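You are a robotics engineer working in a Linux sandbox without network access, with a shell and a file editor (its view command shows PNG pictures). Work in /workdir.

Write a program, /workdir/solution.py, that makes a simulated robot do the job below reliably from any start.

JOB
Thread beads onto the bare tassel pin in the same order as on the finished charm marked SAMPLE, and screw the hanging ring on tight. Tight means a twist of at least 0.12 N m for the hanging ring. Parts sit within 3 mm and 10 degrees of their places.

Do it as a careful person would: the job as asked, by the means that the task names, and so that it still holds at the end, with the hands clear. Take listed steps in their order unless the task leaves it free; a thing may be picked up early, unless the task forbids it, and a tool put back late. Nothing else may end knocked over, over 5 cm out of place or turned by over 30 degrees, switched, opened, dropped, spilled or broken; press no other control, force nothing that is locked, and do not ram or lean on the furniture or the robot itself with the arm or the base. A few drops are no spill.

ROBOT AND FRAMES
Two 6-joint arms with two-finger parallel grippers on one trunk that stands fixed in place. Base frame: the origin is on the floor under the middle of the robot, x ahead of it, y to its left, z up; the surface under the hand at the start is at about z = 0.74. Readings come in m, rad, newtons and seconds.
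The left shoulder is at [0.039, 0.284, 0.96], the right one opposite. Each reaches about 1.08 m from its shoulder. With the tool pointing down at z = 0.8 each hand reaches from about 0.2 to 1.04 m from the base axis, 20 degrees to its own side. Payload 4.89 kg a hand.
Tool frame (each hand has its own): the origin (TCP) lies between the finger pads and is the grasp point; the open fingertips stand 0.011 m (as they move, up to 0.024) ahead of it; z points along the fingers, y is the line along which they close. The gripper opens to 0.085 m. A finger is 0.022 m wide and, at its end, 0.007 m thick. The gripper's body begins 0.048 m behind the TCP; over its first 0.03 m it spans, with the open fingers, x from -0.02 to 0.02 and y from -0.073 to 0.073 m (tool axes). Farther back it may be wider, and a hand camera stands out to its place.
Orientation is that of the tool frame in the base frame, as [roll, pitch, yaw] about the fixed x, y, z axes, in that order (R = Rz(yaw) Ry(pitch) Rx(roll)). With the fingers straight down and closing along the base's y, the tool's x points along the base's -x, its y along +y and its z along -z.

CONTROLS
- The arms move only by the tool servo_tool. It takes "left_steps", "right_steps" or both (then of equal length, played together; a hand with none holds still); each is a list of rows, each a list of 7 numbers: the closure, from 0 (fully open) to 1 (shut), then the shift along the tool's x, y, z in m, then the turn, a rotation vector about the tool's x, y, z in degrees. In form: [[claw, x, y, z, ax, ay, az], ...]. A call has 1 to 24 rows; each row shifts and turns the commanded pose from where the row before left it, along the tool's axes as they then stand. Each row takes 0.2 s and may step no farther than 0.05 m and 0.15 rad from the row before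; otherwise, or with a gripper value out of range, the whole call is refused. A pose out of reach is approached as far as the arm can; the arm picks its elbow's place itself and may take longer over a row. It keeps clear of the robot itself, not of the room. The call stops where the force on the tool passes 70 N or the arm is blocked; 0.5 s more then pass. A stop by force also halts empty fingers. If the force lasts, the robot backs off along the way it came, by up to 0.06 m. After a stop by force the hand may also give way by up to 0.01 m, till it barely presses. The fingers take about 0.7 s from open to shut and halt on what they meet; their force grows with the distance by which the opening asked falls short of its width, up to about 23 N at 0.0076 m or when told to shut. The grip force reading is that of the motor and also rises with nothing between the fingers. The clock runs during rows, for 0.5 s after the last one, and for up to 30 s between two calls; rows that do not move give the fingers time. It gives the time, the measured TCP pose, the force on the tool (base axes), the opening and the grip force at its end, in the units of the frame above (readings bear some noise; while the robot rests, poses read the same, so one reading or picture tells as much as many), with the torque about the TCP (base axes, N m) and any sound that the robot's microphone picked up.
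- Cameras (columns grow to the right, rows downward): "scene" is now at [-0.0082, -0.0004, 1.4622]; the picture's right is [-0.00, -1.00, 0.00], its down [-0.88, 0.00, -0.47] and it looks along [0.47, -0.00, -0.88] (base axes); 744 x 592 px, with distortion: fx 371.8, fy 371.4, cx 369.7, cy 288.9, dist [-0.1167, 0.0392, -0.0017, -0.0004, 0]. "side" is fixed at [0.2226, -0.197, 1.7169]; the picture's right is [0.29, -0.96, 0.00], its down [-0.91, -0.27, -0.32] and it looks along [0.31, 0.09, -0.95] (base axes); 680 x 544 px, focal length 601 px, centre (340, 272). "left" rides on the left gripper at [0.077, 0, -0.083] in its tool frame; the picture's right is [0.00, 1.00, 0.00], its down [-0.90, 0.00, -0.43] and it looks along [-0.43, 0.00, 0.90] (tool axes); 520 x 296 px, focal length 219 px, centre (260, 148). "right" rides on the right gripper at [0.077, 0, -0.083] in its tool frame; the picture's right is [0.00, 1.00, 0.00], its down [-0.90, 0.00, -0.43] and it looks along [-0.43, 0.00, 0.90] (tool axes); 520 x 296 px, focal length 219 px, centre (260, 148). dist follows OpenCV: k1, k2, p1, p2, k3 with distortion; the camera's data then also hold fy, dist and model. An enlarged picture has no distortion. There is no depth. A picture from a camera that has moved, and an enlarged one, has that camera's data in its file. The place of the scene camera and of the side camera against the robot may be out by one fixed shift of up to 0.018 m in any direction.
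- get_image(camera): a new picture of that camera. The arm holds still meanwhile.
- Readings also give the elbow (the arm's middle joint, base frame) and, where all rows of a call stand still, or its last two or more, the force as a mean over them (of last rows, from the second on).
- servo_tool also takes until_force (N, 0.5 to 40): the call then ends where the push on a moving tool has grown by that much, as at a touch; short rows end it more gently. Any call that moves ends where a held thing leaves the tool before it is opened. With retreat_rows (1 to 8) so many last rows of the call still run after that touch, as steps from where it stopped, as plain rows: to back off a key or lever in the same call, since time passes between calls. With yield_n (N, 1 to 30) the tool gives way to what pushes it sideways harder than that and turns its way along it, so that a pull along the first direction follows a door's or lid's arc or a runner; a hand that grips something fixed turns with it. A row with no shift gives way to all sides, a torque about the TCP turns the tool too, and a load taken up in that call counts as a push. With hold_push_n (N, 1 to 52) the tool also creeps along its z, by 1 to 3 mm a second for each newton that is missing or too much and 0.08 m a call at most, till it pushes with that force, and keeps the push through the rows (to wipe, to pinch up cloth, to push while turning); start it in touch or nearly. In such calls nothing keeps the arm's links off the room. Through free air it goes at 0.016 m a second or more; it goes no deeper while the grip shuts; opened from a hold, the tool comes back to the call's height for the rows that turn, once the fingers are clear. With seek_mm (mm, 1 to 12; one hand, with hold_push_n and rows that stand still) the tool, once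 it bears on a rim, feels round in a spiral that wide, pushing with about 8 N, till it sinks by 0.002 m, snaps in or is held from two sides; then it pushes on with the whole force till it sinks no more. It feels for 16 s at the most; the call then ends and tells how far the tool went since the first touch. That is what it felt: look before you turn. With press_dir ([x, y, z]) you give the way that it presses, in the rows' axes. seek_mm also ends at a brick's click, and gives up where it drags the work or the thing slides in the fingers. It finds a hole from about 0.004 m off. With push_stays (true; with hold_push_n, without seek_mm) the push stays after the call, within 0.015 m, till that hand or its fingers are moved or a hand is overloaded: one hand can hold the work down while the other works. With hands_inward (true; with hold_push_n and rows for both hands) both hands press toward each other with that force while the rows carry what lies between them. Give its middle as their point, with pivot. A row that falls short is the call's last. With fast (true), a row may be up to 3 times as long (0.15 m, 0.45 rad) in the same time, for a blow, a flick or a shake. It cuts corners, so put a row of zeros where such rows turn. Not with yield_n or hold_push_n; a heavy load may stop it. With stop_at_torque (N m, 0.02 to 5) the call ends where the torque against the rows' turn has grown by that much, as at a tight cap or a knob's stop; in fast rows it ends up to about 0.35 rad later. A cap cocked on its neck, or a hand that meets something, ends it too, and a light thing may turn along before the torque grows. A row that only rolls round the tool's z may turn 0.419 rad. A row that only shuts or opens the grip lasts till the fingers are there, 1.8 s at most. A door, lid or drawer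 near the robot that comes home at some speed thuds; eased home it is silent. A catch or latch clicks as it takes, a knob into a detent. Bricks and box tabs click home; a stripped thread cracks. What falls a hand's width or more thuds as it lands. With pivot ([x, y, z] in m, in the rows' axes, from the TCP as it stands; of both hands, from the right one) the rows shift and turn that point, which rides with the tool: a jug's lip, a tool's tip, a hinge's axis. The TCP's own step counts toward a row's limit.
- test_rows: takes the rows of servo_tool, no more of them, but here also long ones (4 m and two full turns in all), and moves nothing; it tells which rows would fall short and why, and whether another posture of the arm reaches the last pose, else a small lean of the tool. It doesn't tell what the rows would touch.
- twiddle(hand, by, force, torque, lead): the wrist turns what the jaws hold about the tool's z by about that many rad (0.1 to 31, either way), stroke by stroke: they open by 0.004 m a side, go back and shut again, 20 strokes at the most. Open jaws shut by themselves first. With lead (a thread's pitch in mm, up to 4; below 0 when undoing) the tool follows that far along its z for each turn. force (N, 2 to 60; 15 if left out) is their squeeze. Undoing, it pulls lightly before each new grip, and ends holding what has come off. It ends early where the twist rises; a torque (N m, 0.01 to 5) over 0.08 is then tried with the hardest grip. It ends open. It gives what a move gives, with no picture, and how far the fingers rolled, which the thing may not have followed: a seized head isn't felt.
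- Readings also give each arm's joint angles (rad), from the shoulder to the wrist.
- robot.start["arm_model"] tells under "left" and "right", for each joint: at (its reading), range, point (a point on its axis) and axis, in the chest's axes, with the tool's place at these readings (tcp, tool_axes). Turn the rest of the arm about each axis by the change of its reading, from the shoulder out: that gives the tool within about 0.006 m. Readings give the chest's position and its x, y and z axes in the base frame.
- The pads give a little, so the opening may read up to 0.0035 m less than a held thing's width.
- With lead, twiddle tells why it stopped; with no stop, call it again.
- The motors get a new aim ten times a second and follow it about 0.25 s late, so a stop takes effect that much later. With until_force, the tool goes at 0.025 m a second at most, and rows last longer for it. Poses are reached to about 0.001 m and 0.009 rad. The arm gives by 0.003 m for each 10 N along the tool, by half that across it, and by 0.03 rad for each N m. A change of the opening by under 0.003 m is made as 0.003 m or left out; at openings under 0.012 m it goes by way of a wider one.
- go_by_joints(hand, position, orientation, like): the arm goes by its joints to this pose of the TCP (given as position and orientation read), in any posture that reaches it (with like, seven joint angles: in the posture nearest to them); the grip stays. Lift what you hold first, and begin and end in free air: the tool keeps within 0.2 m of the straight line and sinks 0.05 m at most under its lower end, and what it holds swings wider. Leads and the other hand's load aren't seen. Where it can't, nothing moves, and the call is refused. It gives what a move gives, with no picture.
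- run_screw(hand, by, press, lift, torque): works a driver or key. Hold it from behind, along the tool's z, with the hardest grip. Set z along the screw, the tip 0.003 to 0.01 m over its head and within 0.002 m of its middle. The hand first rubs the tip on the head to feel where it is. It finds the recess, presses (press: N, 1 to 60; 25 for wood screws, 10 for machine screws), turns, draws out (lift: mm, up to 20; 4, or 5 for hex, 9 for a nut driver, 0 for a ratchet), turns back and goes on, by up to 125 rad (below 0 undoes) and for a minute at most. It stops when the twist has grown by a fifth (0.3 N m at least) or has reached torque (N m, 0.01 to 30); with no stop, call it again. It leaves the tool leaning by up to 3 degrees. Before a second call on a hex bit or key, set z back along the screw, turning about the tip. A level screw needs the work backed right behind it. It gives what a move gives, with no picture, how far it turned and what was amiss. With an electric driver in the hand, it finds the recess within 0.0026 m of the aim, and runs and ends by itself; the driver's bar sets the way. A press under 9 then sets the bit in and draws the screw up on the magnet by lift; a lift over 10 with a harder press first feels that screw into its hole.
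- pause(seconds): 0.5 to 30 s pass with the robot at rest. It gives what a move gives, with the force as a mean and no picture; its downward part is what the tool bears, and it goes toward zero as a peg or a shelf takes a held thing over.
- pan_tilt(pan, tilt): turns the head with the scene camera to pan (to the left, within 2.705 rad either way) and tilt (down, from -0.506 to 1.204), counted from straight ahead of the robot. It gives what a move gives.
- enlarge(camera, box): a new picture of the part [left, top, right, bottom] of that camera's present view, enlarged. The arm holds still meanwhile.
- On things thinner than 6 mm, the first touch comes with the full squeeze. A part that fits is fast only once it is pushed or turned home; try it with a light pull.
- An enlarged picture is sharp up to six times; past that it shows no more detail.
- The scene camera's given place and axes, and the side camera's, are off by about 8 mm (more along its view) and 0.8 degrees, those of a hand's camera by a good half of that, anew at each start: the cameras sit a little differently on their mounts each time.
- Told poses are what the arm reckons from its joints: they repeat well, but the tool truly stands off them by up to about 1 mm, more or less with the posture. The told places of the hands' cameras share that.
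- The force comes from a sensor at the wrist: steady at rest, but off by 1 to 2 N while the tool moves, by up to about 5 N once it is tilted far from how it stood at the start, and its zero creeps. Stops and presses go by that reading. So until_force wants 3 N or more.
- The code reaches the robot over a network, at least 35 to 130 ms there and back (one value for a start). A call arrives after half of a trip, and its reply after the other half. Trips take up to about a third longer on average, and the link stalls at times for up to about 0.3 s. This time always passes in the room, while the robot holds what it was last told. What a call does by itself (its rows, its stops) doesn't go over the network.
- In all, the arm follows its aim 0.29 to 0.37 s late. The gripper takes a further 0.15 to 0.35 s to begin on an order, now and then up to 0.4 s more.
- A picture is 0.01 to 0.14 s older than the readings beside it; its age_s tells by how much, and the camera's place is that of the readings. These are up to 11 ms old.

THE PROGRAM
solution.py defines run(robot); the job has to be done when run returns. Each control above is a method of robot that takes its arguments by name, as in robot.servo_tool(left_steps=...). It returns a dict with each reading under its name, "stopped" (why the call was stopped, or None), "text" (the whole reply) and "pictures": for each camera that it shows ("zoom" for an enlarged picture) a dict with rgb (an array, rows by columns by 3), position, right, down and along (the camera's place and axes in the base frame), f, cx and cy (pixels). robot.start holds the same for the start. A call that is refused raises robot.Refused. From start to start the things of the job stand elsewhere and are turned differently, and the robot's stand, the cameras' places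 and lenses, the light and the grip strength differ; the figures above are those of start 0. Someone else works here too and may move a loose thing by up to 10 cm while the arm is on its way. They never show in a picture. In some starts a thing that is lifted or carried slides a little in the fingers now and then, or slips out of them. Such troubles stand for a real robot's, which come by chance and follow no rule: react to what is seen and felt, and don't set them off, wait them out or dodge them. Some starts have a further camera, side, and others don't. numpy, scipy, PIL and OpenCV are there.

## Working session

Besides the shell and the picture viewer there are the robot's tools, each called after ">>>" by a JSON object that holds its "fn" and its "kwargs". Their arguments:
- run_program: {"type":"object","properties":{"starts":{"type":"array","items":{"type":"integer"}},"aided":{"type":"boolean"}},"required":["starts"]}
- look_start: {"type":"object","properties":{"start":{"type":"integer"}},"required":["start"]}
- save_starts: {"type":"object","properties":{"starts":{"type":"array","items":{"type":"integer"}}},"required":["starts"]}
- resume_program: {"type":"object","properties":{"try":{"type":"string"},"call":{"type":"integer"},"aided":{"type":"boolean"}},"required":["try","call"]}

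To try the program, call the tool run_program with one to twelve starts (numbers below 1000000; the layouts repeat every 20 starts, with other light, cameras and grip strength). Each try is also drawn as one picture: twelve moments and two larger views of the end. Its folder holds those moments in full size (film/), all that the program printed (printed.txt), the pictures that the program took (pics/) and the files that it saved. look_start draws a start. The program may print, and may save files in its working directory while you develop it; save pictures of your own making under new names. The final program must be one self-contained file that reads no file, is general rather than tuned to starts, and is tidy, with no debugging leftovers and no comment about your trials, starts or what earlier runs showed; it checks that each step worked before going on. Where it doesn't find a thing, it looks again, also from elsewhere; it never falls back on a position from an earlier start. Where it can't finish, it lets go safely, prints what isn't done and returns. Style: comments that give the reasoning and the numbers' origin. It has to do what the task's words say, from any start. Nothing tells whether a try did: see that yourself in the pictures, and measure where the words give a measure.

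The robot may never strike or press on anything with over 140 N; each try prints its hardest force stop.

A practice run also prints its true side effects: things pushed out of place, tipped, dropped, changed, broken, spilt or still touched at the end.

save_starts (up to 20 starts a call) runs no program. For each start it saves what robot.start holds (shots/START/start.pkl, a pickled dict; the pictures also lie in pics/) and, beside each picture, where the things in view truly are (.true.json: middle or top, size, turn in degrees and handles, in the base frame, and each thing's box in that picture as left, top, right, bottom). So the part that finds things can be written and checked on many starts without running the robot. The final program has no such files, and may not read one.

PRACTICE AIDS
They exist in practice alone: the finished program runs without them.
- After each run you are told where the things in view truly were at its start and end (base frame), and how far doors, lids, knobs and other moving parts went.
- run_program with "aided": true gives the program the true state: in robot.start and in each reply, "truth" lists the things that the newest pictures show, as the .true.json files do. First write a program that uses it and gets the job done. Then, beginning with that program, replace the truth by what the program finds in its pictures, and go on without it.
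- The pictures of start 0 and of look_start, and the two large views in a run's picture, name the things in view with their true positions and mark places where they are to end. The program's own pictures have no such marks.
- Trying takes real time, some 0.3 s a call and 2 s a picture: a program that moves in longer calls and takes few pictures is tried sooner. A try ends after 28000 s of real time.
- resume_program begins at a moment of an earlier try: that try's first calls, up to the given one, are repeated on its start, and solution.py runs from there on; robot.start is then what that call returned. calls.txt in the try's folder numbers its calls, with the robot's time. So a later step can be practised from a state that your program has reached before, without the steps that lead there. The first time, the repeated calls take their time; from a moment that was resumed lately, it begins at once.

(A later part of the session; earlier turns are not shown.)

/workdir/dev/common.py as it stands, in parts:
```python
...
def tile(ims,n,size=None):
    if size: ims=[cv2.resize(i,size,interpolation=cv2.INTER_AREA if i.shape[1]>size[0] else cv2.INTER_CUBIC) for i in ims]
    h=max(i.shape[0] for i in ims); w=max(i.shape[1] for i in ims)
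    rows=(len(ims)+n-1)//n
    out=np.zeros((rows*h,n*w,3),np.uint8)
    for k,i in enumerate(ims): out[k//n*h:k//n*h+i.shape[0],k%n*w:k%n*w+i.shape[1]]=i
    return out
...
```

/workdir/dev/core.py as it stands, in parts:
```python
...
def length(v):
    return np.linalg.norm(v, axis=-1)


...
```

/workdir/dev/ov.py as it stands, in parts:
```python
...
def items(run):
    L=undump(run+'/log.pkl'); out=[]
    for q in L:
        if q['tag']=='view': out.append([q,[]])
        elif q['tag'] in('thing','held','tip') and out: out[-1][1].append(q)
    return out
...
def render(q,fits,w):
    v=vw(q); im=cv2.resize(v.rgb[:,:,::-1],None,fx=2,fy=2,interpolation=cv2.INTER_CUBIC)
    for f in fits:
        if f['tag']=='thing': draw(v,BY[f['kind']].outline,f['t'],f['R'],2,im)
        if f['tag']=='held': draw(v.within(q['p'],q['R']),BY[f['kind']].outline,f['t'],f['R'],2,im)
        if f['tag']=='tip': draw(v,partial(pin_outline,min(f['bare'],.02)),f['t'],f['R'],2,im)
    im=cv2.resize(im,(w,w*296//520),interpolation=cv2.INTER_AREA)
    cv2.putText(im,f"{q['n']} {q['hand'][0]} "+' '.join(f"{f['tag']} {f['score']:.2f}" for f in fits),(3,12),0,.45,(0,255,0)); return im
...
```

View /workdir/dev/v.png

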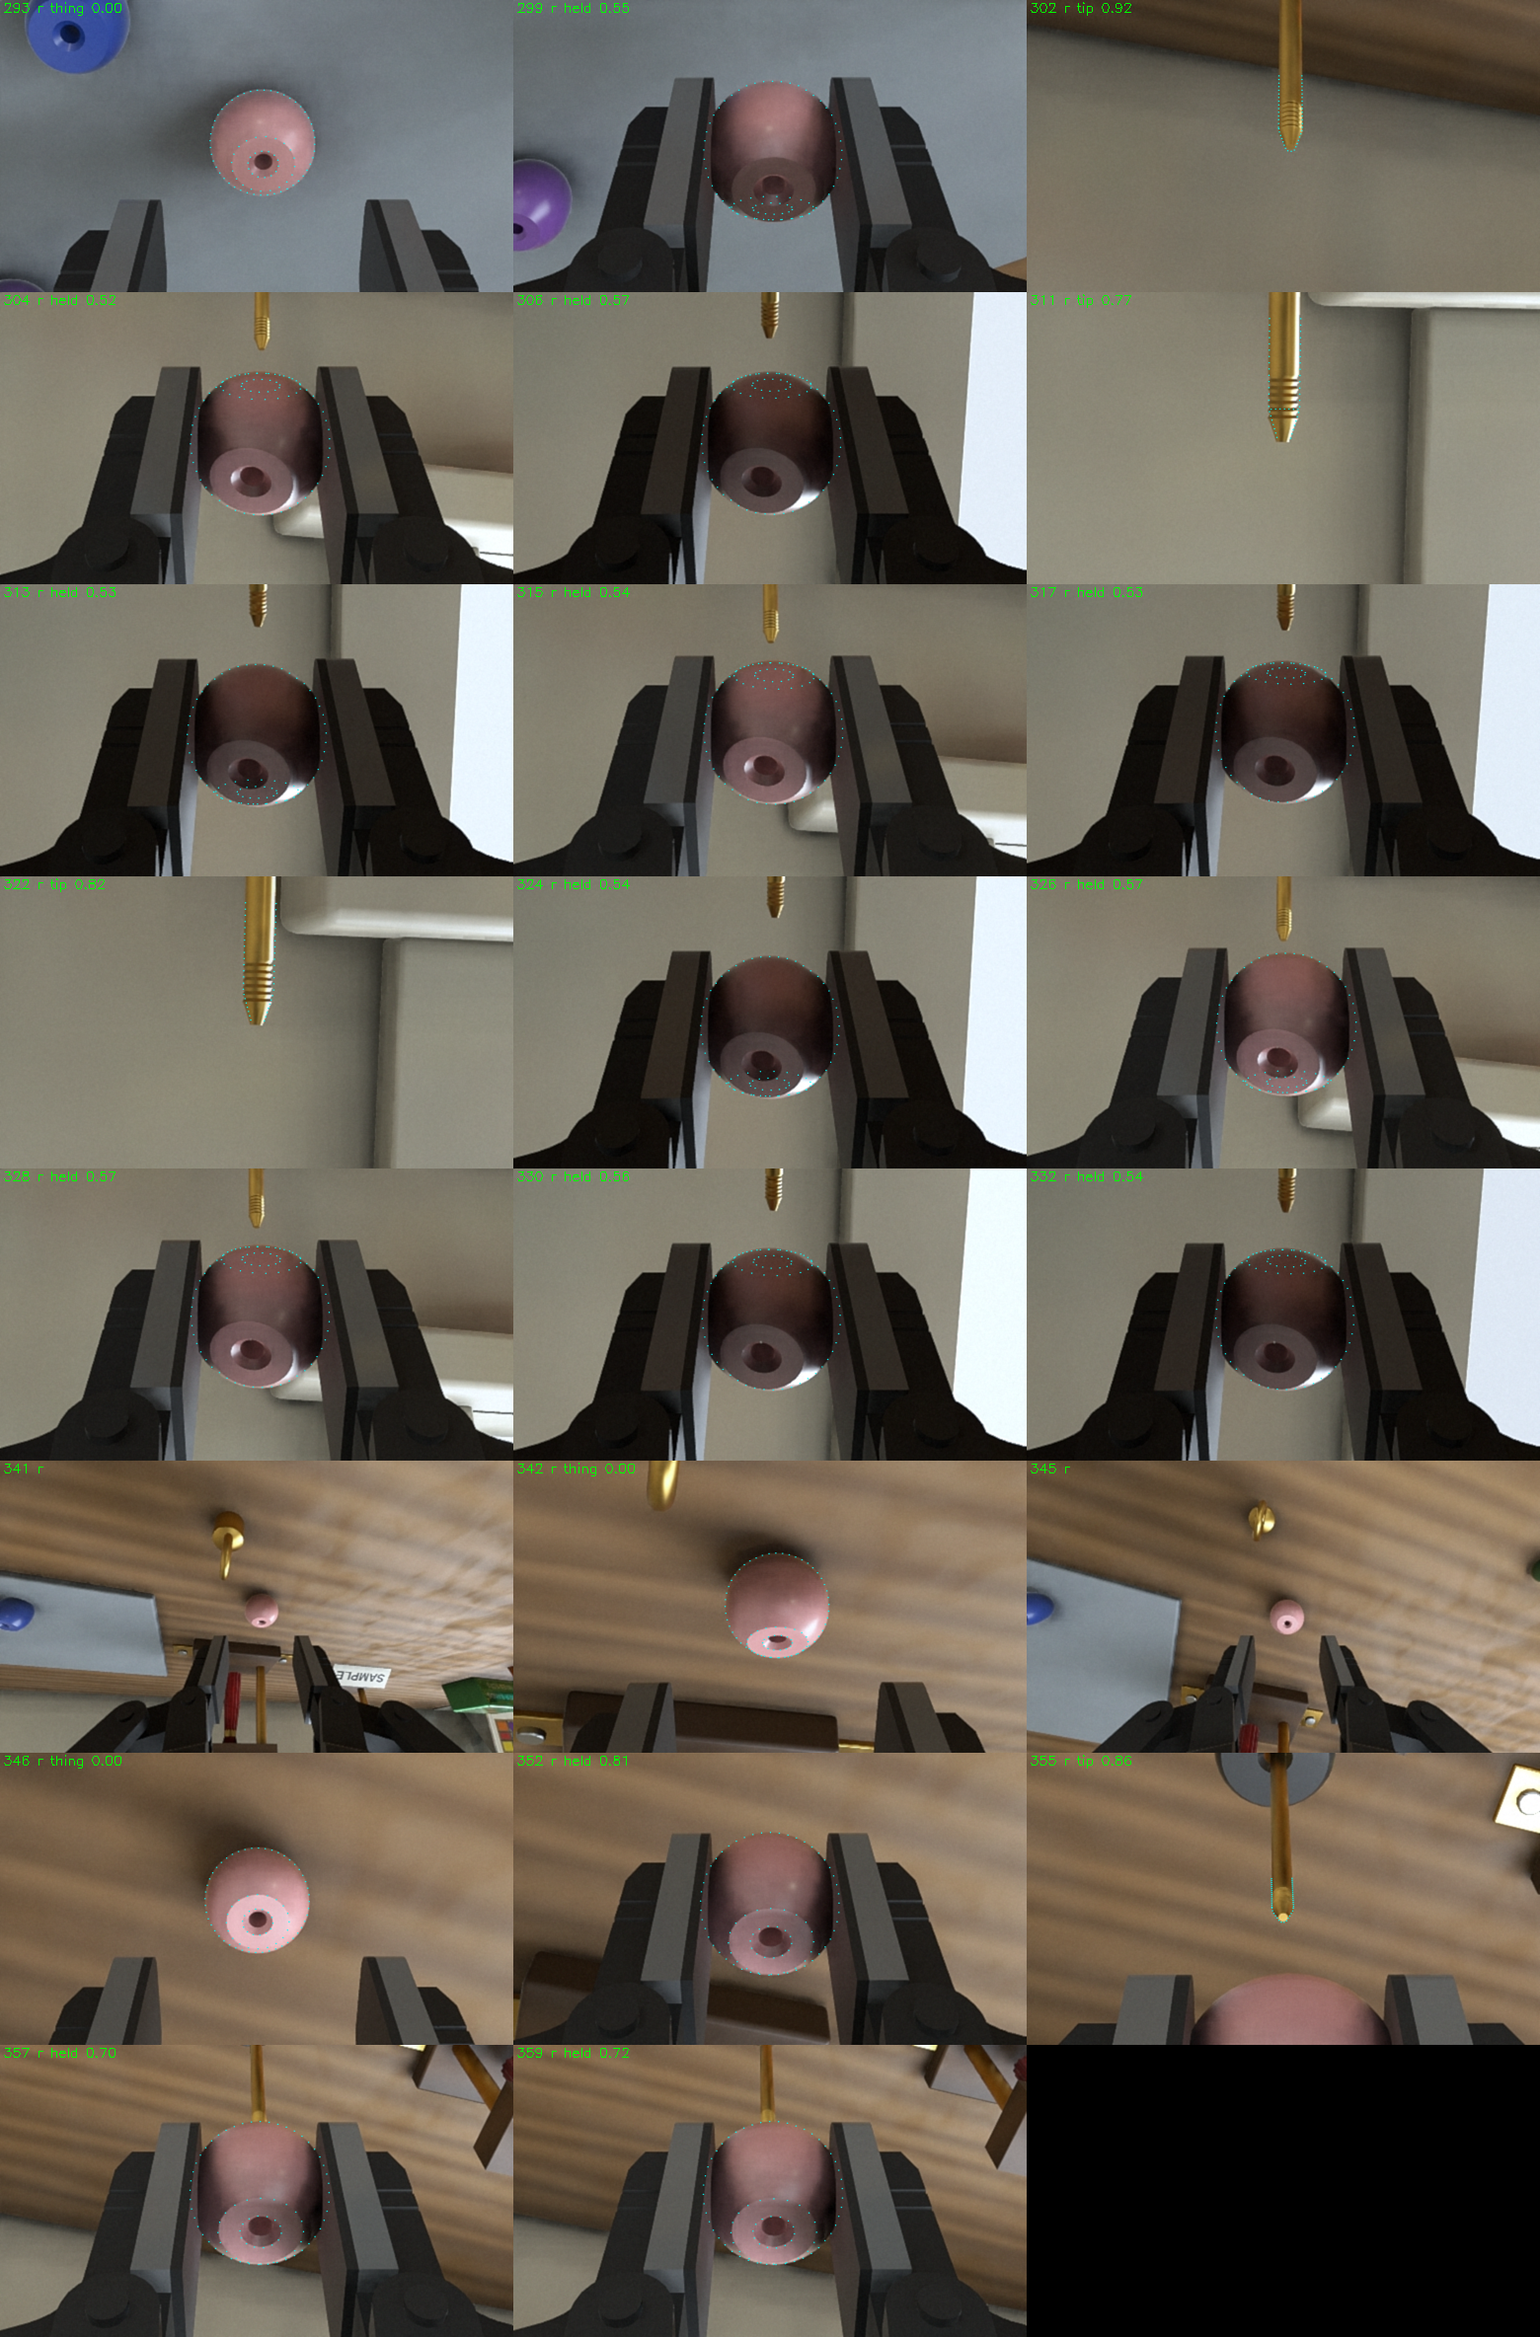

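```bash
cd /workdir; for s in 7 18; do echo ==== $s; awk '/== grip hanging/{f=1} f' runs/016_start$s/trace.txt | grep -v "identify None" | uniq | cut -c1-170 | head -75; done
```

```text
==== 7
[237 t=277] == grip hanging ring right lean 0 [0.0, 0.0, 20.3] [0.3, 0.7, 1.7, 0.0, 0.0, -2.3]
[241 t=285] fingers 0 14.8 z 766.5 F [0.  0.8 0.7] Tz 0.0
[243 t=286] held hanging ring [-1.4, 0.1, 22.3] moved [-1.1, -0.1, 1.6] turned [ 0.2 -0.3  0.1] 0.8
[243 t=286]    inspect tilt 1/0 err [-0.8, 0.8, -1.5]
[246 t=289] tip [688.7, -60.6, 977.0] moved [0.6, -1.4] 0.63 0
[248 t=291] held hanging ring [-5.5, 0.3, 27.2] moved [-4.1, 0.2, 4.9] turned [-1.2 11.6  1. ] 0.71
[248 t=291]    inspect tilt 12/1 err [-6.2, 2.9, -7.5]
[250 t=292] held hanging ring [-8.7, 0.3, 35.0] moved [-3.2, -0.0, 7.8] turned [-0.2 20.   0.1] 0.72
[250 t=292]    inspect tilt 20/11 err [-14.5, 8.4, -13.9]
[252 t=293] held hanging ring [-14.0, 0.3, 43.2] moved [-5.3, 0.0, 8.2] turned [ 0.1 -2.5  0.3] 0.76
[252 t=293]    inspect tilt 3/31 err [-25.2, 14.5, -10.7]
[254 t=295] held hanging ring [-12.2, 0.2, 39.5] moved [1.8, -0.0, -3.8] turned [0.  0.8 0.3] 0.69
[254 t=295]    inspect tilt 1/29 err [-22.0, 12.5, -9.6]
[256 t=296] held hanging ring [-16.1, 0.2, 46.7] moved [-3.8, -0.0, 7.2] turned [ 0.1  0.5 -0.4] 0.74
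[256 t=296]    inspect tilt 1/29 err [-27.9, 16.2, -14.1]
[256 t=296] TROUBLE in line_up Trouble('the hanging ring would not line up with the pin')
[261 t=305] fingers 27.0 27.2 z 776.3 F [0.2 1.6 0.5] Tz 0.02
[262 t=306] set down [578.0, -94.0, 825.3]
[266 t=309] identify hanging ring [588.0, -94.0, 750.0] tilt 90/104 err [1.7, -1.3, 1.6]
[268 t=309] TROUBLE in reach_for Trouble('the hanging ring is no longer where it was')
[272 t=312] identify hanging ring [589.8, -89.5, 747.5] tilt 90/104 err [0.1, -1.6, 1.3]
[272 t=312] == grip hanging ring right lean 0 [0.0, 0.0, 18.5] [0.3, 0.6, 1.8, 0.0, 0.0, -1.7]
[276 t=320] fingers 0 14.8 z 766.0 F [0.1 0.7 0.1] Tz 0.0
[278 t=322] held hanging ring [-0.2, -0.0, 20.7] moved [-0.1, 0.1, 2.1] turned [  0.1 -10.1  -0. ] 0.72
[278 t=322]    inspect tilt 79/101 err [-0.9, 1.5, -2.7]
[278 t=322] TROUBLE in sight_pin Trouble("the hanging ring can't be brought to the pin as it is held")
[283 t=328] fingers 27.0 27.6 z 766.9 F [-0.2  0.4  0. ] Tz 0.0
[284 t=330] set down [568.6, -57.5, 815.7]
[289 t=337] identify gold spacer [568.6, -57.4, 746.2] tilt 88/0 err [-114.8, 3.9, -106.5]
[289 t=337] TROUBLE in reach_for Trouble('the hanging ring is no longer where it was')
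[326 t=378] identify hanging ring [573.2, -56.1, 749.5] tilt 86/104 err [1.1, 0.7, 0.7]
[332 t=383] identify hanging ring [573.6, -57.6, 747.5] tilt 88/104 err [-0.6, -1.1, 1.0]
[332 t=383] == grip hanging ring right lean 0 [0.0, 0.0, 18.5] [0.4, 0.6, 1.8, 0.0, 0.0, -1.7]
[336 t=391] fingers 0 18.4 z 766.1 F [0.  0.2 0.9] Tz -0.02
[337 t=392] fingers 27.0 27.2 z 766.1 F [-0.3  0.3  0.8] Tz -0.01
[338 t=394] TROUBLE in pick_up Trouble('the fingers missed the hanging ring')
[343 t=401] identify gold spacer [571.7, -59.5, 747.4] tilt 88/0 err [-114.9, 3.6, -106.6]
[343 t=401] TROUBLE in reach_for Trouble('the hanging ring is no longer where it was')
[419 t=479] identify purple amethyst [612.0, -318.0, 750.0] tilt 0/0 err [-1.5, -0.6, 0.0]
[420 t=479] identify blue barrel [552.0, -252.0, 750.0] tilt 0/0 err [-1.1, -0.2, -0.0]
[421 t=479] identify hanging ring [570.0, -60.0, 750.0] tilt 89/104 err [-1.8, -3.0, 1.7]
[425 t=484] identify gold spacer [572.5, -60.1, 747.5] tilt 89/0 err [-117.6, 2.9, -106.5]
[425 t=484] TROUBLE in reach_for Trouble('the hanging ring is no longer where it was')
[490 t=549] identify hanging ring [570.0, -60.0, 750.0] tilt 88/104 err [-1.9, -3.1, 1.9]
[494 t=555] identify gold spacer [572.4, -60.3, 747.5] tilt 90/0 err [-118.0, 3.2, -106.5]
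[494 t=555] TROUBLE in reach_for Trouble('the hanging ring is no longer where it was')
==== 18
[349 t=398] == grip hanging ring right lean -10 [3.0, 0.0, 21.1] [0.6, 0.4, 2.3, 0.2, -0.1, 0.5]
[353 t=406] fingers 0 14.7 z 767.1 F [0.7 0.4 0.7] Tz -0.02
[355 t=408] held hanging ring [3.2, -0.2, 21.3] moved [0.3, -1.1, 0.1] turned [0.5 1.1 0.1] 0.6
[355 t=408]    inspect tilt 1/1 err [0.4, 0.7, -0.6]
[358 t=413] tip [487.9, -109.7, 977.0] moved [-0.1, 0.0] 0.57 0
[360 t=414] held hanging ring [0.2, -0.0, 26.2] moved [-3.0, 0.2, 4.8] turned [0.1 6.7 1. ] 0.51
[360 t=414]    inspect tilt 7/1 err [0.2, 6.2, -4.7]
[362 t=416] held hanging ring [-4.6, 0.1, 33.5] moved [-4.9, 0.1, 7.3] turned [-0.9  0.5 -0.3] 0.5
[362 t=416]    inspect tilt 0/8 err [-0.6, 13.0, -10.2]
[364 t=417] held hanging ring [-5.4, 0.3, 35.0] moved [-0.8, 0.2, 1.5] turned [ 0.2  1.1 -0.1] 0.51
[364 t=417]    inspect tilt 1/8 err [0.0, 14.3, -11.2]
[366 t=418] held hanging ring [-6.0, 0.3, 35.9] moved [-0.6, -0.0, 1.0] turned [ 0.   2.2 -0. ] 0.53
[366 t=418]    inspect tilt 2/10 err [0.2, 16.0, -10.8]
[367 t=420] put_on entered 6.2 F [ 2.2 -0.1 -0.1]
[368 t=426]    twist False z 1007.5 F [0.3 0.2 0. ] Tz -0.02 [0.979, 1.017]
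[369 t=427] SOUND heard: thud
[369 t=427] fingers 32.4 32.9 z 1007.5 F [0.4 0.2 0.2] Tz -0.03
[371 t=434]    twist False z 1023.8 F [ 1.3  0.5 -0.6] Tz 0.08 [0.733, 0.758]
[372 t=436] fingers 0 0.0 z 1023.7 F [ 1.4  1.  -0.6] Tz 0.08
[373 t=442]    twist False z 1024.1 F [ 0.3 -0.2  0.3] Tz -0.03 [0.733, 0.758]
[374 t=443] fingers 32.4 32.0 z 1024.1 F [ 0.3 -0.2  0.5] Tz -0.03
[375 t=449]    twist False z 1024.1 F [ 1.6  0.5 -0.2] Tz 0.11 [0.733, 0.758]
[376 t=450] fingers 0 0.0 z 1024.0 F [ 1.6  0.4 -0.1] Tz 0.11
[377 t=456] STOP stopped in row 24 (right hand): the torque grew by the amount asked; the commanded pose is now the measured on
[377 t=456]    twist True z 1024.7 F [0.5 0.5 0.1] Tz -0.03 [0.733, 0.758]
[378 t=457]    twist False z 1024.6 F [ 0.5  0.5 -0.1] Tz -0.08 [0.733, 0.758]
[379 t=458]    twist False z 1024.6 F [0.1 0.2 0.2] Tz -0.03 [0.733, 0.758]
[380 t=459]    twist False z 1024.5 F [0.2 0.2 0.5] Tz -0.01 [0.733, 0.758]
[381 t=460]    twist False z 1024.6 F [0.9 0.2 1.1] Tz -0.06 [0.733, 0.758]
[382 t=460]    twist False z 1024.5 F [-0.3  0.5 -0.2] Tz -0.01 [0.733, 0.758]
[383 t=461]    twist False z 1024.8 F [0.4 0.  0.5] Tz -0.03 [0.733, 0.758]
[384 t=462]    twist False z 1024.6 F [0.2 0.4 0.1] Tz -0.03 [0.733, 0.758]
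[385 t=463]    twist False z 1024.9 F [ 0.  -0.3  0. ] Tz -0.03 [0.733, 0.758]
[386 t=464]    twist False z 1024.9 F [0.3 0.4 0.6] Tz -0.01 [0.733, 0.758]
[387 t=465]    twist False z 1024.9 F [0.2 0.4 0. ] Tz -0.02 [0.733, 0.758]
[388 t=466]    twist False z 1025.1 F [0.3 0.9 0.6] Tz -0.01 [0.733, 0.758]
[389 t=467]    twist False z 1025.0 F [-0.3  1.1  0.5] Tz 0.02 [0.733, 0.758]
[390 t=468]    twist False z 1024.9 F [0.1 0.  0.5] Tz 0.0 [0.733, 0.758]
[391 t=469]    twist False z 1025.0 F [0.  0.6 0.5] Tz 0.01 [0.733, 0.758]
[392 t=470]    twist False z 1024.0 F [-0.6  0.3  0.2] Tz 0.04 [0.733, 0.758]
[393 t=471] fingers 32.4 32.0 z 1024.0 F [-0.8  0.3  0.3] Tz 0.05
[394 t=477]    twist False z 1024.0 F [ 1.5  0.2 -0.8] Tz 0.06 [0.733, 0.758]
[395 t=478] fingers 0 0.0 z 1024.0 F [1.4 0.5 0.1] Tz 0.06
[396 t=483]    twist False z 1024.5 F [-0.5 -0.4  0.5] Tz -0.01 [0.733, 0.758]
[397 t=484] fingers 32.4 32.0 z 1024.5 F [-0.6 -0.2  0.2] Tz 0.0
[398 t=490]    twist False z 1023.5 F [ 1.6  0.7 -0.2] Tz 0.12 [0.733, 0.758]
[399 t=492] fingers 0 0.0 z 1023.6 F [ 1.7  0.8 -0.3] Tz 0.11
[400 t=498]    twist False z 1023.8 F [ 0.3 -0.2  0.5] Tz -0.02 [0.733, 0.758]
[401 t=499] fingers 32.4 32.0 z 1024.5 F [0.4 0.  0.2] Tz -0.03
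[402 t=505]    twist False z 1024.0 F [ 1.6  0.8 -0.4] Tz 0.09 [0.733, 0.758]
[403 t=506] fingers 0 0.0 z 1023.9 F [ 1.6  0.9 -0.2] Tz 0.09
[404 t=512] STOP stopped in row 19 (right hand): the torque grew by the amount asked; the commanded pose is now the measured on
[404 t=512]    twist True z 1025.0 F [0.5 0.1 0.8] Tz 0.0 [0.733, 0.758]
[405 t=513]    twist False z 1024.5 F [ 0.7  0.  -0.3] Tz -0.02 [0.733, 0.758]
[406 t=514]    twist False z 1024.2 F [ 0.2  0.  -0.4] Tz -0.03 [0.733, 0.758]
[407 t=515]    twist False z 1024.6 F [ 0.3  0.2 -0.3] Tz -0.03 [0.733, 0.758]
[408 t=516]    twist False z 1024.5 F [0.3 0.  0.1] Tz -0.02 [0.733, 0.758]
[409 t=517]    twist False z 1024.3 F [ 0.7 -0.2  0.4] Tz -0.03 [0.733, 0.758]
[410 t=518]    twist False z 1024.6 F [ 0.6 -0.1  0.1] Tz -0.03 [0.733, 0.758]
[411 t=519]    twist False z 1024.2 F [-0.3  0.1 -0.1] Tz 0.01 [0.733, 0.758]
[412 t=520]    twist False z 1024.2 F [0.  0.1 0.4] Tz 0.0 [0.733, 0.758]
[413 t=520]    twist False z 1024.1 F [0.5 0.5 0.1] Tz -0.05 [0.733, 0.758]
[414 t=522]    twist False z 1024.5 F [-0.1  0.1  0. ] Tz -0.01 [0.733, 0.758]
[415 t=523]    twist False z 1024.0 F [0.5 0.5 0.8] Tz -0.04 [0.733, 0.758]
[416 t=524]    twist False z 1023.9 F [ 0.1  0.5 -0.1] Tz -0.06 [0.733, 0.758]
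[417 t=524]    twist False z 1024.0 F [-0.1  1.   0.5] Tz -0.03 [0.733, 0.758]
[418 t=525]    twist False z 1023.9 F [-0.2  0.1  0.5] Tz 0.0 [0.733, 0.758]
[419 t=526]    twist False z 1024.1 F [ 0.5  0.2 -0.2] Tz -0.05 [0.733, 0.758]
[420 t=527]    twist False z 1024.4 F [-0.4  0.  -0.2] Tz 0.0 [0.733, 0.758]
[421 t=528]    twist False z 1024.2 F [0.  0.  0.4] Tz -0.02 [0.733, 0.758]
[422 t=529]    twist False z 1024.1 F [0.4 0.  0.6] Tz -0.02 [0.733, 0.758]
[423 t=530]    twist False z 1024.5 F [0.7 0.3 0.5] Tz -0.05 [0.733, 0.758]
[424 t=531]    twist False z 1024.5 F [0.  0.6 0.3] Tz -0.01 [0.733, 0.758]
[425 t=532]    twist False z 1024.6 F [0.1 0.1 0.5] Tz -0.02 [0.733, 0.758]
[426 t=533]    twist False z 1024.4 F [0.5 0.4 0.5] Tz -0.03 [0.733, 0.758]
```

```bash
cd /workdir; python - <<'E'
import sys; sys.path.insert(0,'dev')
from ov import *
ims=[]
for s in (7,18,0,4):
    k=0
    for q,f in items(f'runs/016_start{s}'):
        if any(x['tag']=='held' and x['kind']=='hanging ring' for x in f):
            k+=1
            if k<=3: ims.append(render(q,f,520))
cv2.imwrite('dev/v.png',tile(ims,3))
E
```

```text
(no output)
```

View /workdir/dev/v.png

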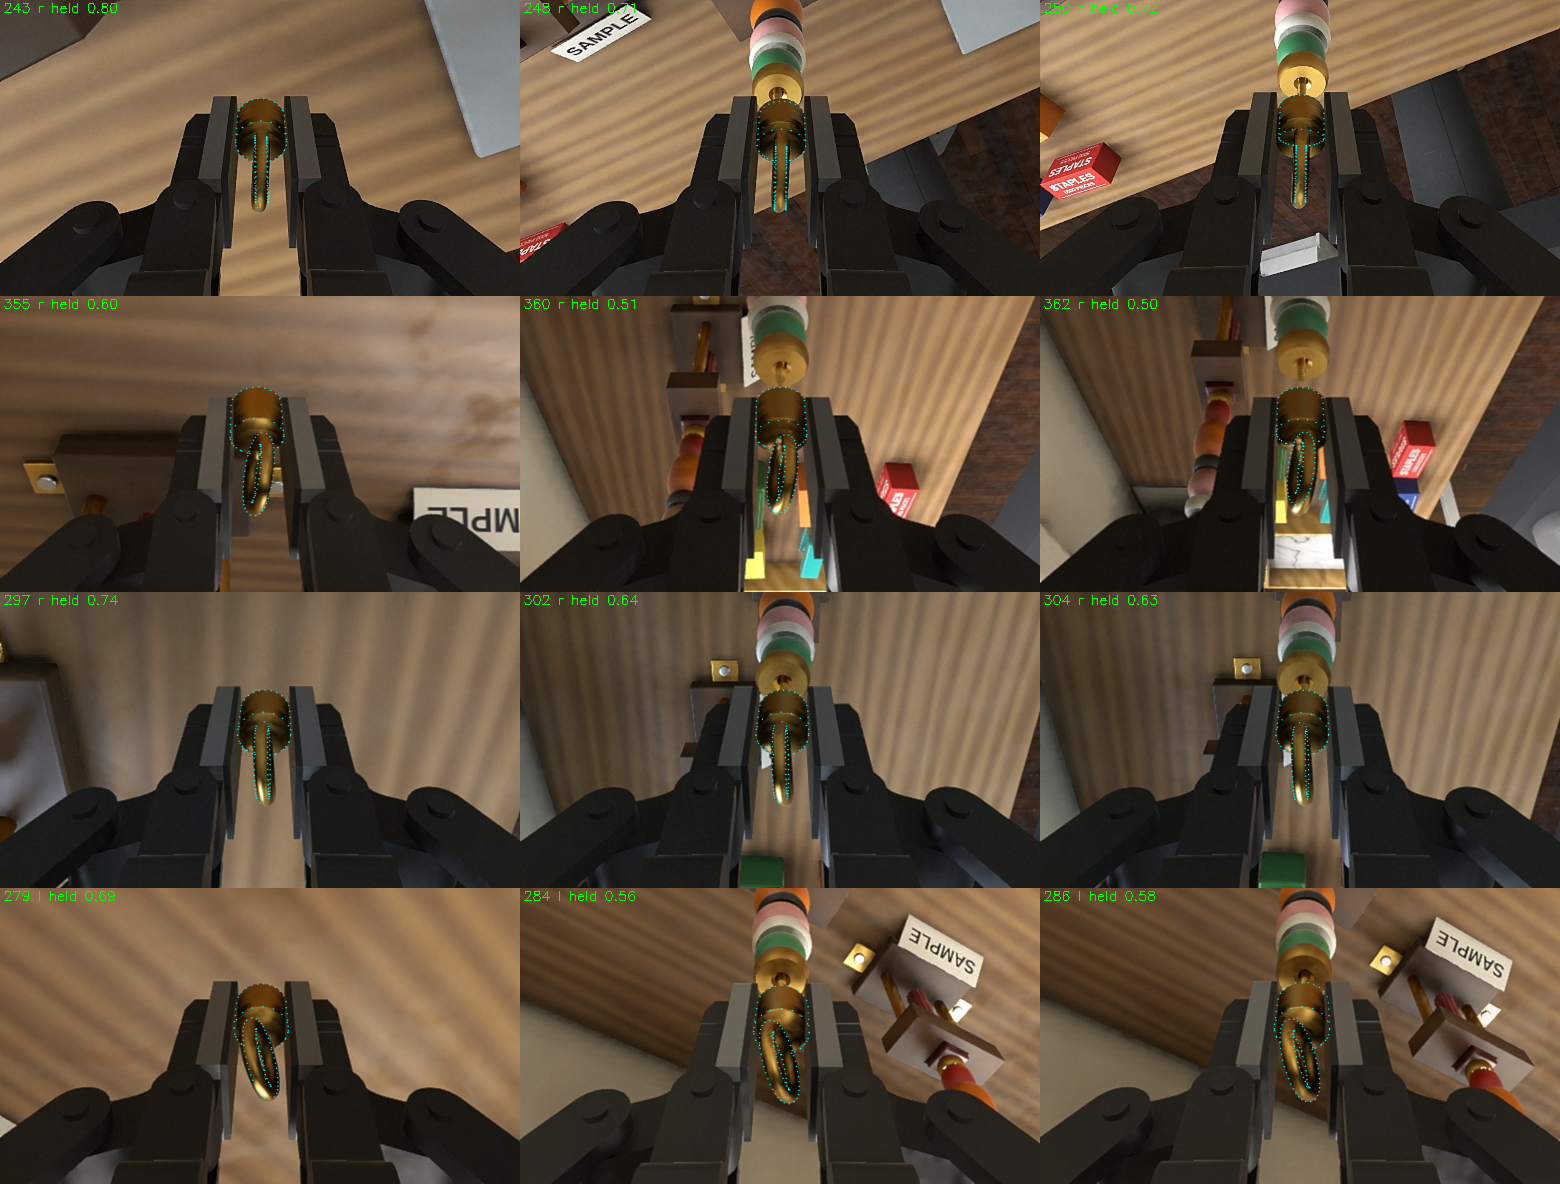

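```bash
cd /workdir; cat dev/rec.py; python - <<'E'
import sys; sys.path.insert(0,'dev')
from ov import *
for run in sorted(glob.glob('runs/01[56]_*')):
    print(run)
    last=None; row=''
    for q,f in items(run):
        for x in f:
            if x['tag']=='held':
                pos=q['p']+q['R']@np.array([0,0,.02])
                T=min([t for t in q['truth'] if t['name'].startswith(x['kind'])],key=lambda t:length(np.array(t['centre'])-pos))
                t=(np.array(T['centre'])-q['p'])@q['R']*1000
                if x['kind']!=last: print(row); row=f"  {x['kind'][:6]} pred {np.round(x['t0']*1000,1).tolist()} "
                last=x['kind']; row+=f" | {t[0]:.1f},{t[1]:.1f},{t[2]:.1f} t{T['tilt']}"
    print(row)
print(T)
E
```

```text
"""dev helpers for runs"""
import sys; sys.path.insert(0,'/workdir/dev')
from core import *
import pickle
np.set_printoptions(precision=4,suppress=True,linewidth=200)
LOG=[]
def keep(tag,v,arm=None,**kw):
    LOG.append(dict(tag=tag,rgb=cv2.imencode('.png',v.rgb)[1].ravel(),f=v.f,cx=v.centre[0]+.5,cy=v.centre[1]+.5,eye=v.eye,axes=v.axes,
      hand=arm and arm.name,p=arm and arm.p,R=arm and arm.R,gap=arm and arm.gap,**kw)); return v
def dump(name='log.pkl'): pickle.dump(LOG,open(name,'wb'))
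def undump(name):
    L=pickle.load(open(name,'rb'))
    for q in L:
        if 'rgb' in q: q['rgb']=cv2.imdecode(q['rgb'],1)
    return L
def true_frames(T):
    pin=[t for t in T if t['name']=='tassel pin'][0]; sm=[t for t in T if t['name']=='finished charm'][0]
    d=np.array(sm['centre'])-pin['centre']; yaw=np.degrees(np.arctan2(d[1],d[0])-np.arctan2(.17,.06))
    R=turn(round(yaw/5)*5*DEG*Z)
    return (np.array([*pin['centre'][:2],DESK]),R),(np.array([*sm['centre'][:2],DESK]),R)
def draw(view,outline,t,R,k=2,im=None,col=(255,255,0)):
    if im is None: im=cv2.resize(view.rgb[:,:,::-1],None,fx=k,fy=k,interpolation=cv2.INTER_CUBIC)
    for u in view.trace(outline,t,R)[1]: cv2.circle(im,tuple(np.round(((u+.5)*k-.5)*16).astype(int)),12,col,-1,cv2.LINE_AA,4)
    return im
runs/015_start1

  gold s pred [0.5, 0.4, 21.2]  | -0.5,0.5,21.1 t0 | 0.5,0.3,21.0 t0 | 0.2,0.4,20.5 t0
  red ba pred [-0.4, 0.5, 17.9]  | -1.3,0.1,17.9 t1 | -0.8,0.2,17.3 t0 | -0.5,0.1,17.8 t1 | -1.0,0.7,17.3 t1 | -0.9,0.4,17.8 t0 | -1.2,0.0,17.8 t0
  long a pred [-0.2, 0.3, 16.4]  | -0.9,-0.3,17.0 t0 | -0.7,0.6,17.0 t1 | -1.3,-0.2,16.8 t1
  black  pred [0.2, 0.3, 21.1]  | -0.1,0.6,20.2 t0 | -0.6,0.2,20.6 t3
  rose q pred [0.5, 0.0, 17.9]  | 0.0,-0.6,17.7 t1 | -0.7,-0.3,18.5 t1
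  white  pred [8.4, 0.3, 22.1]  | 8.0,-0.4,22.2 t1 | 8.0,0.6,21.8 t0 | 7.4,-0.2,22.5 t1 | 7.9,0.6,21.9 t0 | 7.1,0.2,22.4 t1
  green  pred [-0.0, 0.1, 18.9]  | -0.3,0.4,18.7 t0 | -0.2,0.3,18.7 t0
  gold s pred [-0.1, 0.5, 20.8]  | -1.1,-0.3,20.1 t0 | -0.1,0.1,20.8 t1
  hangin pred [2.4, -0.3, 20.7]  | -0.2,-0.4,9.1 t0
runs/016_start0

  gold s pred [0.3, 0.4, 21.7]  | -0.1,0.1,21.1 t1 | 0.0,0.1,20.9 t0 | -0.2,0.2,21.2 t0
  red ba pred [-6.4, -0.1, 18.8]  | -7.2,0.1,19.2 t0 | -7.1,-0.4,18.7 t1
  long a pred [0.6, -0.1, 15.9]  | -0.0,0.1,16.2 t1 | -0.5,0.5,16.3 t1
  black  pred [-0.2, 0.3, 21.4]  | -0.7,0.1,20.7 t0 | -0.7,-0.5,20.9 t1
  rose q pred [0.1, 0.2, 16.0]  | 0.1,0.3,16.4 t1 | -0.2,-0.4,16.8 t1 | -0.1,-0.3,16.7 t1
  white  pred [0.5, -0.2, 21.1]  | -0.4,0.4,21.2 t0 | -0.3,-0.1,21.1 t2 | -0.6,0.5,20.9 t2
  green  pred [-0.1, 0.1, 18.7]  | -0.5,-1.1,18.6 t0 | -0.3,-0.4,18.5 t1
  gold s pred [0.2, 0.3, 21.4]  | -0.3,-0.9,20.6 t0 | -0.4,0.3,20.3 t1
  hangin pred [0.6, -0.9, 19.0]  | -0.3,-0.0,7.7 t0 | 0.1,-0.0,7.4 t1 | -0.0,-0.3,7.4 t1
runs/016_start12

  gold s pred [-0.8, -0.3, 21.3]  | -1.6,0.3,20.7 t0 | -1.5,-0.2,21.1 t0
  red ba pred [3.1, -0.0, 18.0]  | 2.9,-0.7,18.0 t0 | 2.6,0.2,17.2 t1
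  long a pred [0.2, -0.2, 15.4]  | -0.5,0.0,15.6 t0 | -0.2,-0.2,16.0 t0 | 0.3,-0.0,15.6 t1 | -0.1,-0.2,15.7 t1
runs/016_start18

  gold s pred [0.5, -0.0, 21.3]  | 0.2,-0.3,20.5 t0 | 0.1,0.0,21.3 t0 | -0.0,0.9,20.5 t1
  red ba pred [0.7, -0.0, 16.7]  | 0.1,0.4,17.2 t1 | 0.1,0.2,16.3 t0
  long a pred [-0.2, -0.1, 15.7]  | -4.8,-0.3,18.2 t96 | -0.5,-0.5,16.9 t95 | -0.3,0.9,17.4 t178 | -0.8,-0.2,18.0 t179
  black  pred [-0.1, -1.0, 21.7]  | 0.4,0.6,21.2 t1 | 0.3,0.9,21.3 t1 | 0.0,0.2,20.6 t0 | 0.6,0.9,20.6 t0 | -0.1,-0.0,20.7 t1
  rose q pred [-0.3, 0.3, 16.0]  | -2.4,0.7,17.3 t1 | -2.2,0.6,17.2 t1
  white  pred [8.3, -0.4, 22.0]  | 7.6,-0.9,22.4 t1 | 8.6,-0.6,22.2 t0 | 8.0,-0.8,22.7 t0
  green  pred [-5.9, -0.7, 19.4]  | -5.6,-0.6,19.4 t0 | -5.8,0.2,19.4 t0
  gold s pred [0.2, 0.3, 22.3]  | -0.4,0.1,21.3 t1 | -0.2,0.1,21.9 t1 | -0.6,0.3,21.7 t0
  hangin pred [2.9, 0.9, 21.3]  | 1.3,-0.9,9.7 t1 | 1.9,0.2,9.7 t1 | 1.0,-0.7,9.1 t8 | 0.9,0.2,9.3 t8 | 1.3,0.2,9.9 t10
runs/016_start2

  gold s pred [-0.4, 0.1, 22.0]  | -0.4,0.3,21.2 t0 | -0.6,-0.0,21.3 t0
  red ba pred [-0.0, -0.4, 18.7]  | -0.1,0.7,18.6 t0 | 0.0,0.4,18.1 t0 | 0.5,-0.4,17.9 t0
  long a pred [0.0, -0.2, 15.9]  | -0.1,-0.3,16.2 t1 | -0.3,-0.2,15.9 t1 | -0.5,-0.5,15.9 t0
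  black  pred [-0.3, 0.3, 21.0]  | -0.1,-0.1,19.6 t0 | -0.0,0.1,20.2 t1
  rose q pred [0.6, -0.1, 15.8]  | -1.1,-0.4,16.0 t0 | -1.4,-0.1,15.8 t31 | -0.9,0.2,16.2 t75 | -1.3,0.3,15.6 t74 | -0.9,-0.6,16.8 t31 | -1.4,-0.4,16.7 t74 | -1.4,-0.2,15.7 t71 | -1.5,-0.4,16.4 t30 | -1.6,-0.5,15.6 t33 | -0.9,-0.2,16.4 t75 | -0.7,0.4,16.1 t75 | -0.6,0.1,16.1 t1 | -0.5,0.1,16.6 t0 | -0.5,0.2,16.5 t0
  white  pred [7.7, -1.2, 21.4]  | 6.8,0.4,20.8 t1 | 7.9,0.1,21.2 t1
  green  pred [-0.2, -0.3, 17.9]  | -1.1,0.2,17.9 t0 | -0.4,0.3,17.3 t0 | -0.9,-0.1,17.2 t0
runs/016_start3

  gold s pred [8.5, 0.2, 22.2]  | 8.8,-0.1,21.9 t1 | -1.0,-0.4,21.3 t0 | -0.5,0.3,21.8 t0
  red ba pred [-0.5, 0.1, 18.2]  | -0.8,0.1,17.7 t0 | -1.1,0.2,17.3 t0
  long a pred [-0.6, -0.1, 15.9]  | -0.6,0.3,15.9 t1 | -1.4,-0.2,16.1 t1
runs/016_start4

  gold s pred [0.6, 0.5, 21.7]  | -0.6,0.3,21.1 t0 | -0.2,-0.1,21.1 t0
  red ba pred [-3.4, -0.4, 17.8]  | -4.5,0.6,17.0 t0 | -4.8,-0.2,16.9 t1
  long a pred [-0.4, -0.1, 15.9]  | -0.3,0.3,15.9 t0 | -0.3,0.1,16.4 t1 | -0.5,0.2,16.1 t1
  black  pred [-5.8, -0.2, 20.9]  | -6.2,0.6,20.8 t20 | -5.9,0.5,20.3 t2
  rose q pred [0.5, 0.2, 16.6]  | -0.7,0.6,16.8 t1 | -0.1,0.4,17.0 t0 | -0.8,0.6,17.1 t1 | -0.1,0.1,17.1 t1
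  white  pred [-5.8, -0.1, 18.5]  | -6.6,0.5,17.5 t24 | -7.1,-0.3,18.4 t1
  green  pred [0.4, -0.6, 18.4]  | -0.4,-0.9,18.6 t1 | -0.1,-0.6,19.0 t1
  gold s pred [7.4, 0.1, 22.5]  | 6.3,-0.6,22.7 t1 | 7.4,-0.4,23.1 t0
  hangin pred [-0.1, -0.0, 20.3]  | 0.5,0.4,8.4 t0 | -0.1,-0.6,9.1 t1 | -0.4,-0.1,9.1 t1
runs/016_start7

  gold s pred [-0.1, 0.0, 21.8]  | -0.2,0.4,20.9 t0 | -0.9,0.6,21.6 t0
  red ba pred [2.7, -0.5, 18.4]  | 0.9,0.1,19.2 t85 | 1.5,0.4,19.7 t179 | 1.7,0.4,19.6 t180 | 1.0,0.3,19.9 t180
  long a pred [0.2, -0.4, 15.7]  | -0.5,0.2,15.4 t1 | -0.7,0.1,16.0 t1 | -0.7,0.2,16.2 t1
  black  pred [-0.4, -0.0, 21.5]  | -1.1,-0.0,20.6 t1 | -0.1,0.4,21.1 t1
  rose q pred [0.0, 0.3, 16.1]  | -0.5,0.4,17.0 t0 | -0.6,0.6,16.2 t1
  white  pred [-0.1, -0.3, 20.4]  | -0.3,0.1,20.3 t1 | -0.2,0.2,20.4 t1
  green  pred [0.1, -0.2, 17.8]  | -0.5,-0.2,17.4 t0 | -0.9,-0.0,18.2 t1
  gold s pred [0.4, 0.1, 21.2]  | 0.8,0.4,21.0 t1 | 0.9,-0.3,20.7 t1
  hangin pred [-0.3, 0.2, 20.7]  | -0.2,0.5,9.6 t0 | -0.8,-0.5,8.8 t1 | -0.7,-0.1,8.6 t11 | -0.0,-0.3,9.2 t31 | -0.1,-0.4,9.2 t29 | -0.3,-0.3,9.0 t29 | 12.6,-0.1,20.0 t101
runs/016_start8

  gold s pred [-6.1, -0.1, 22.2]  | -6.8,-0.6,22.2 t0 | -6.8,-0.7,22.2 t0 | -7.3,-0.2,22.3 t1
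  red ba pred [-0.4, -0.2, 17.3]  | -0.2,-0.2,17.0 t0 | -0.1,-0.4,16.8 t1
{'name': 'red barrel bead', 'centre': [0.488, -0.06, 0.995], 'size': [0.021, 0.021, 0.018], 'yaw': -33.0, 'tilt': 1, 'foot_top_z': [0.986, 1.004]}
```

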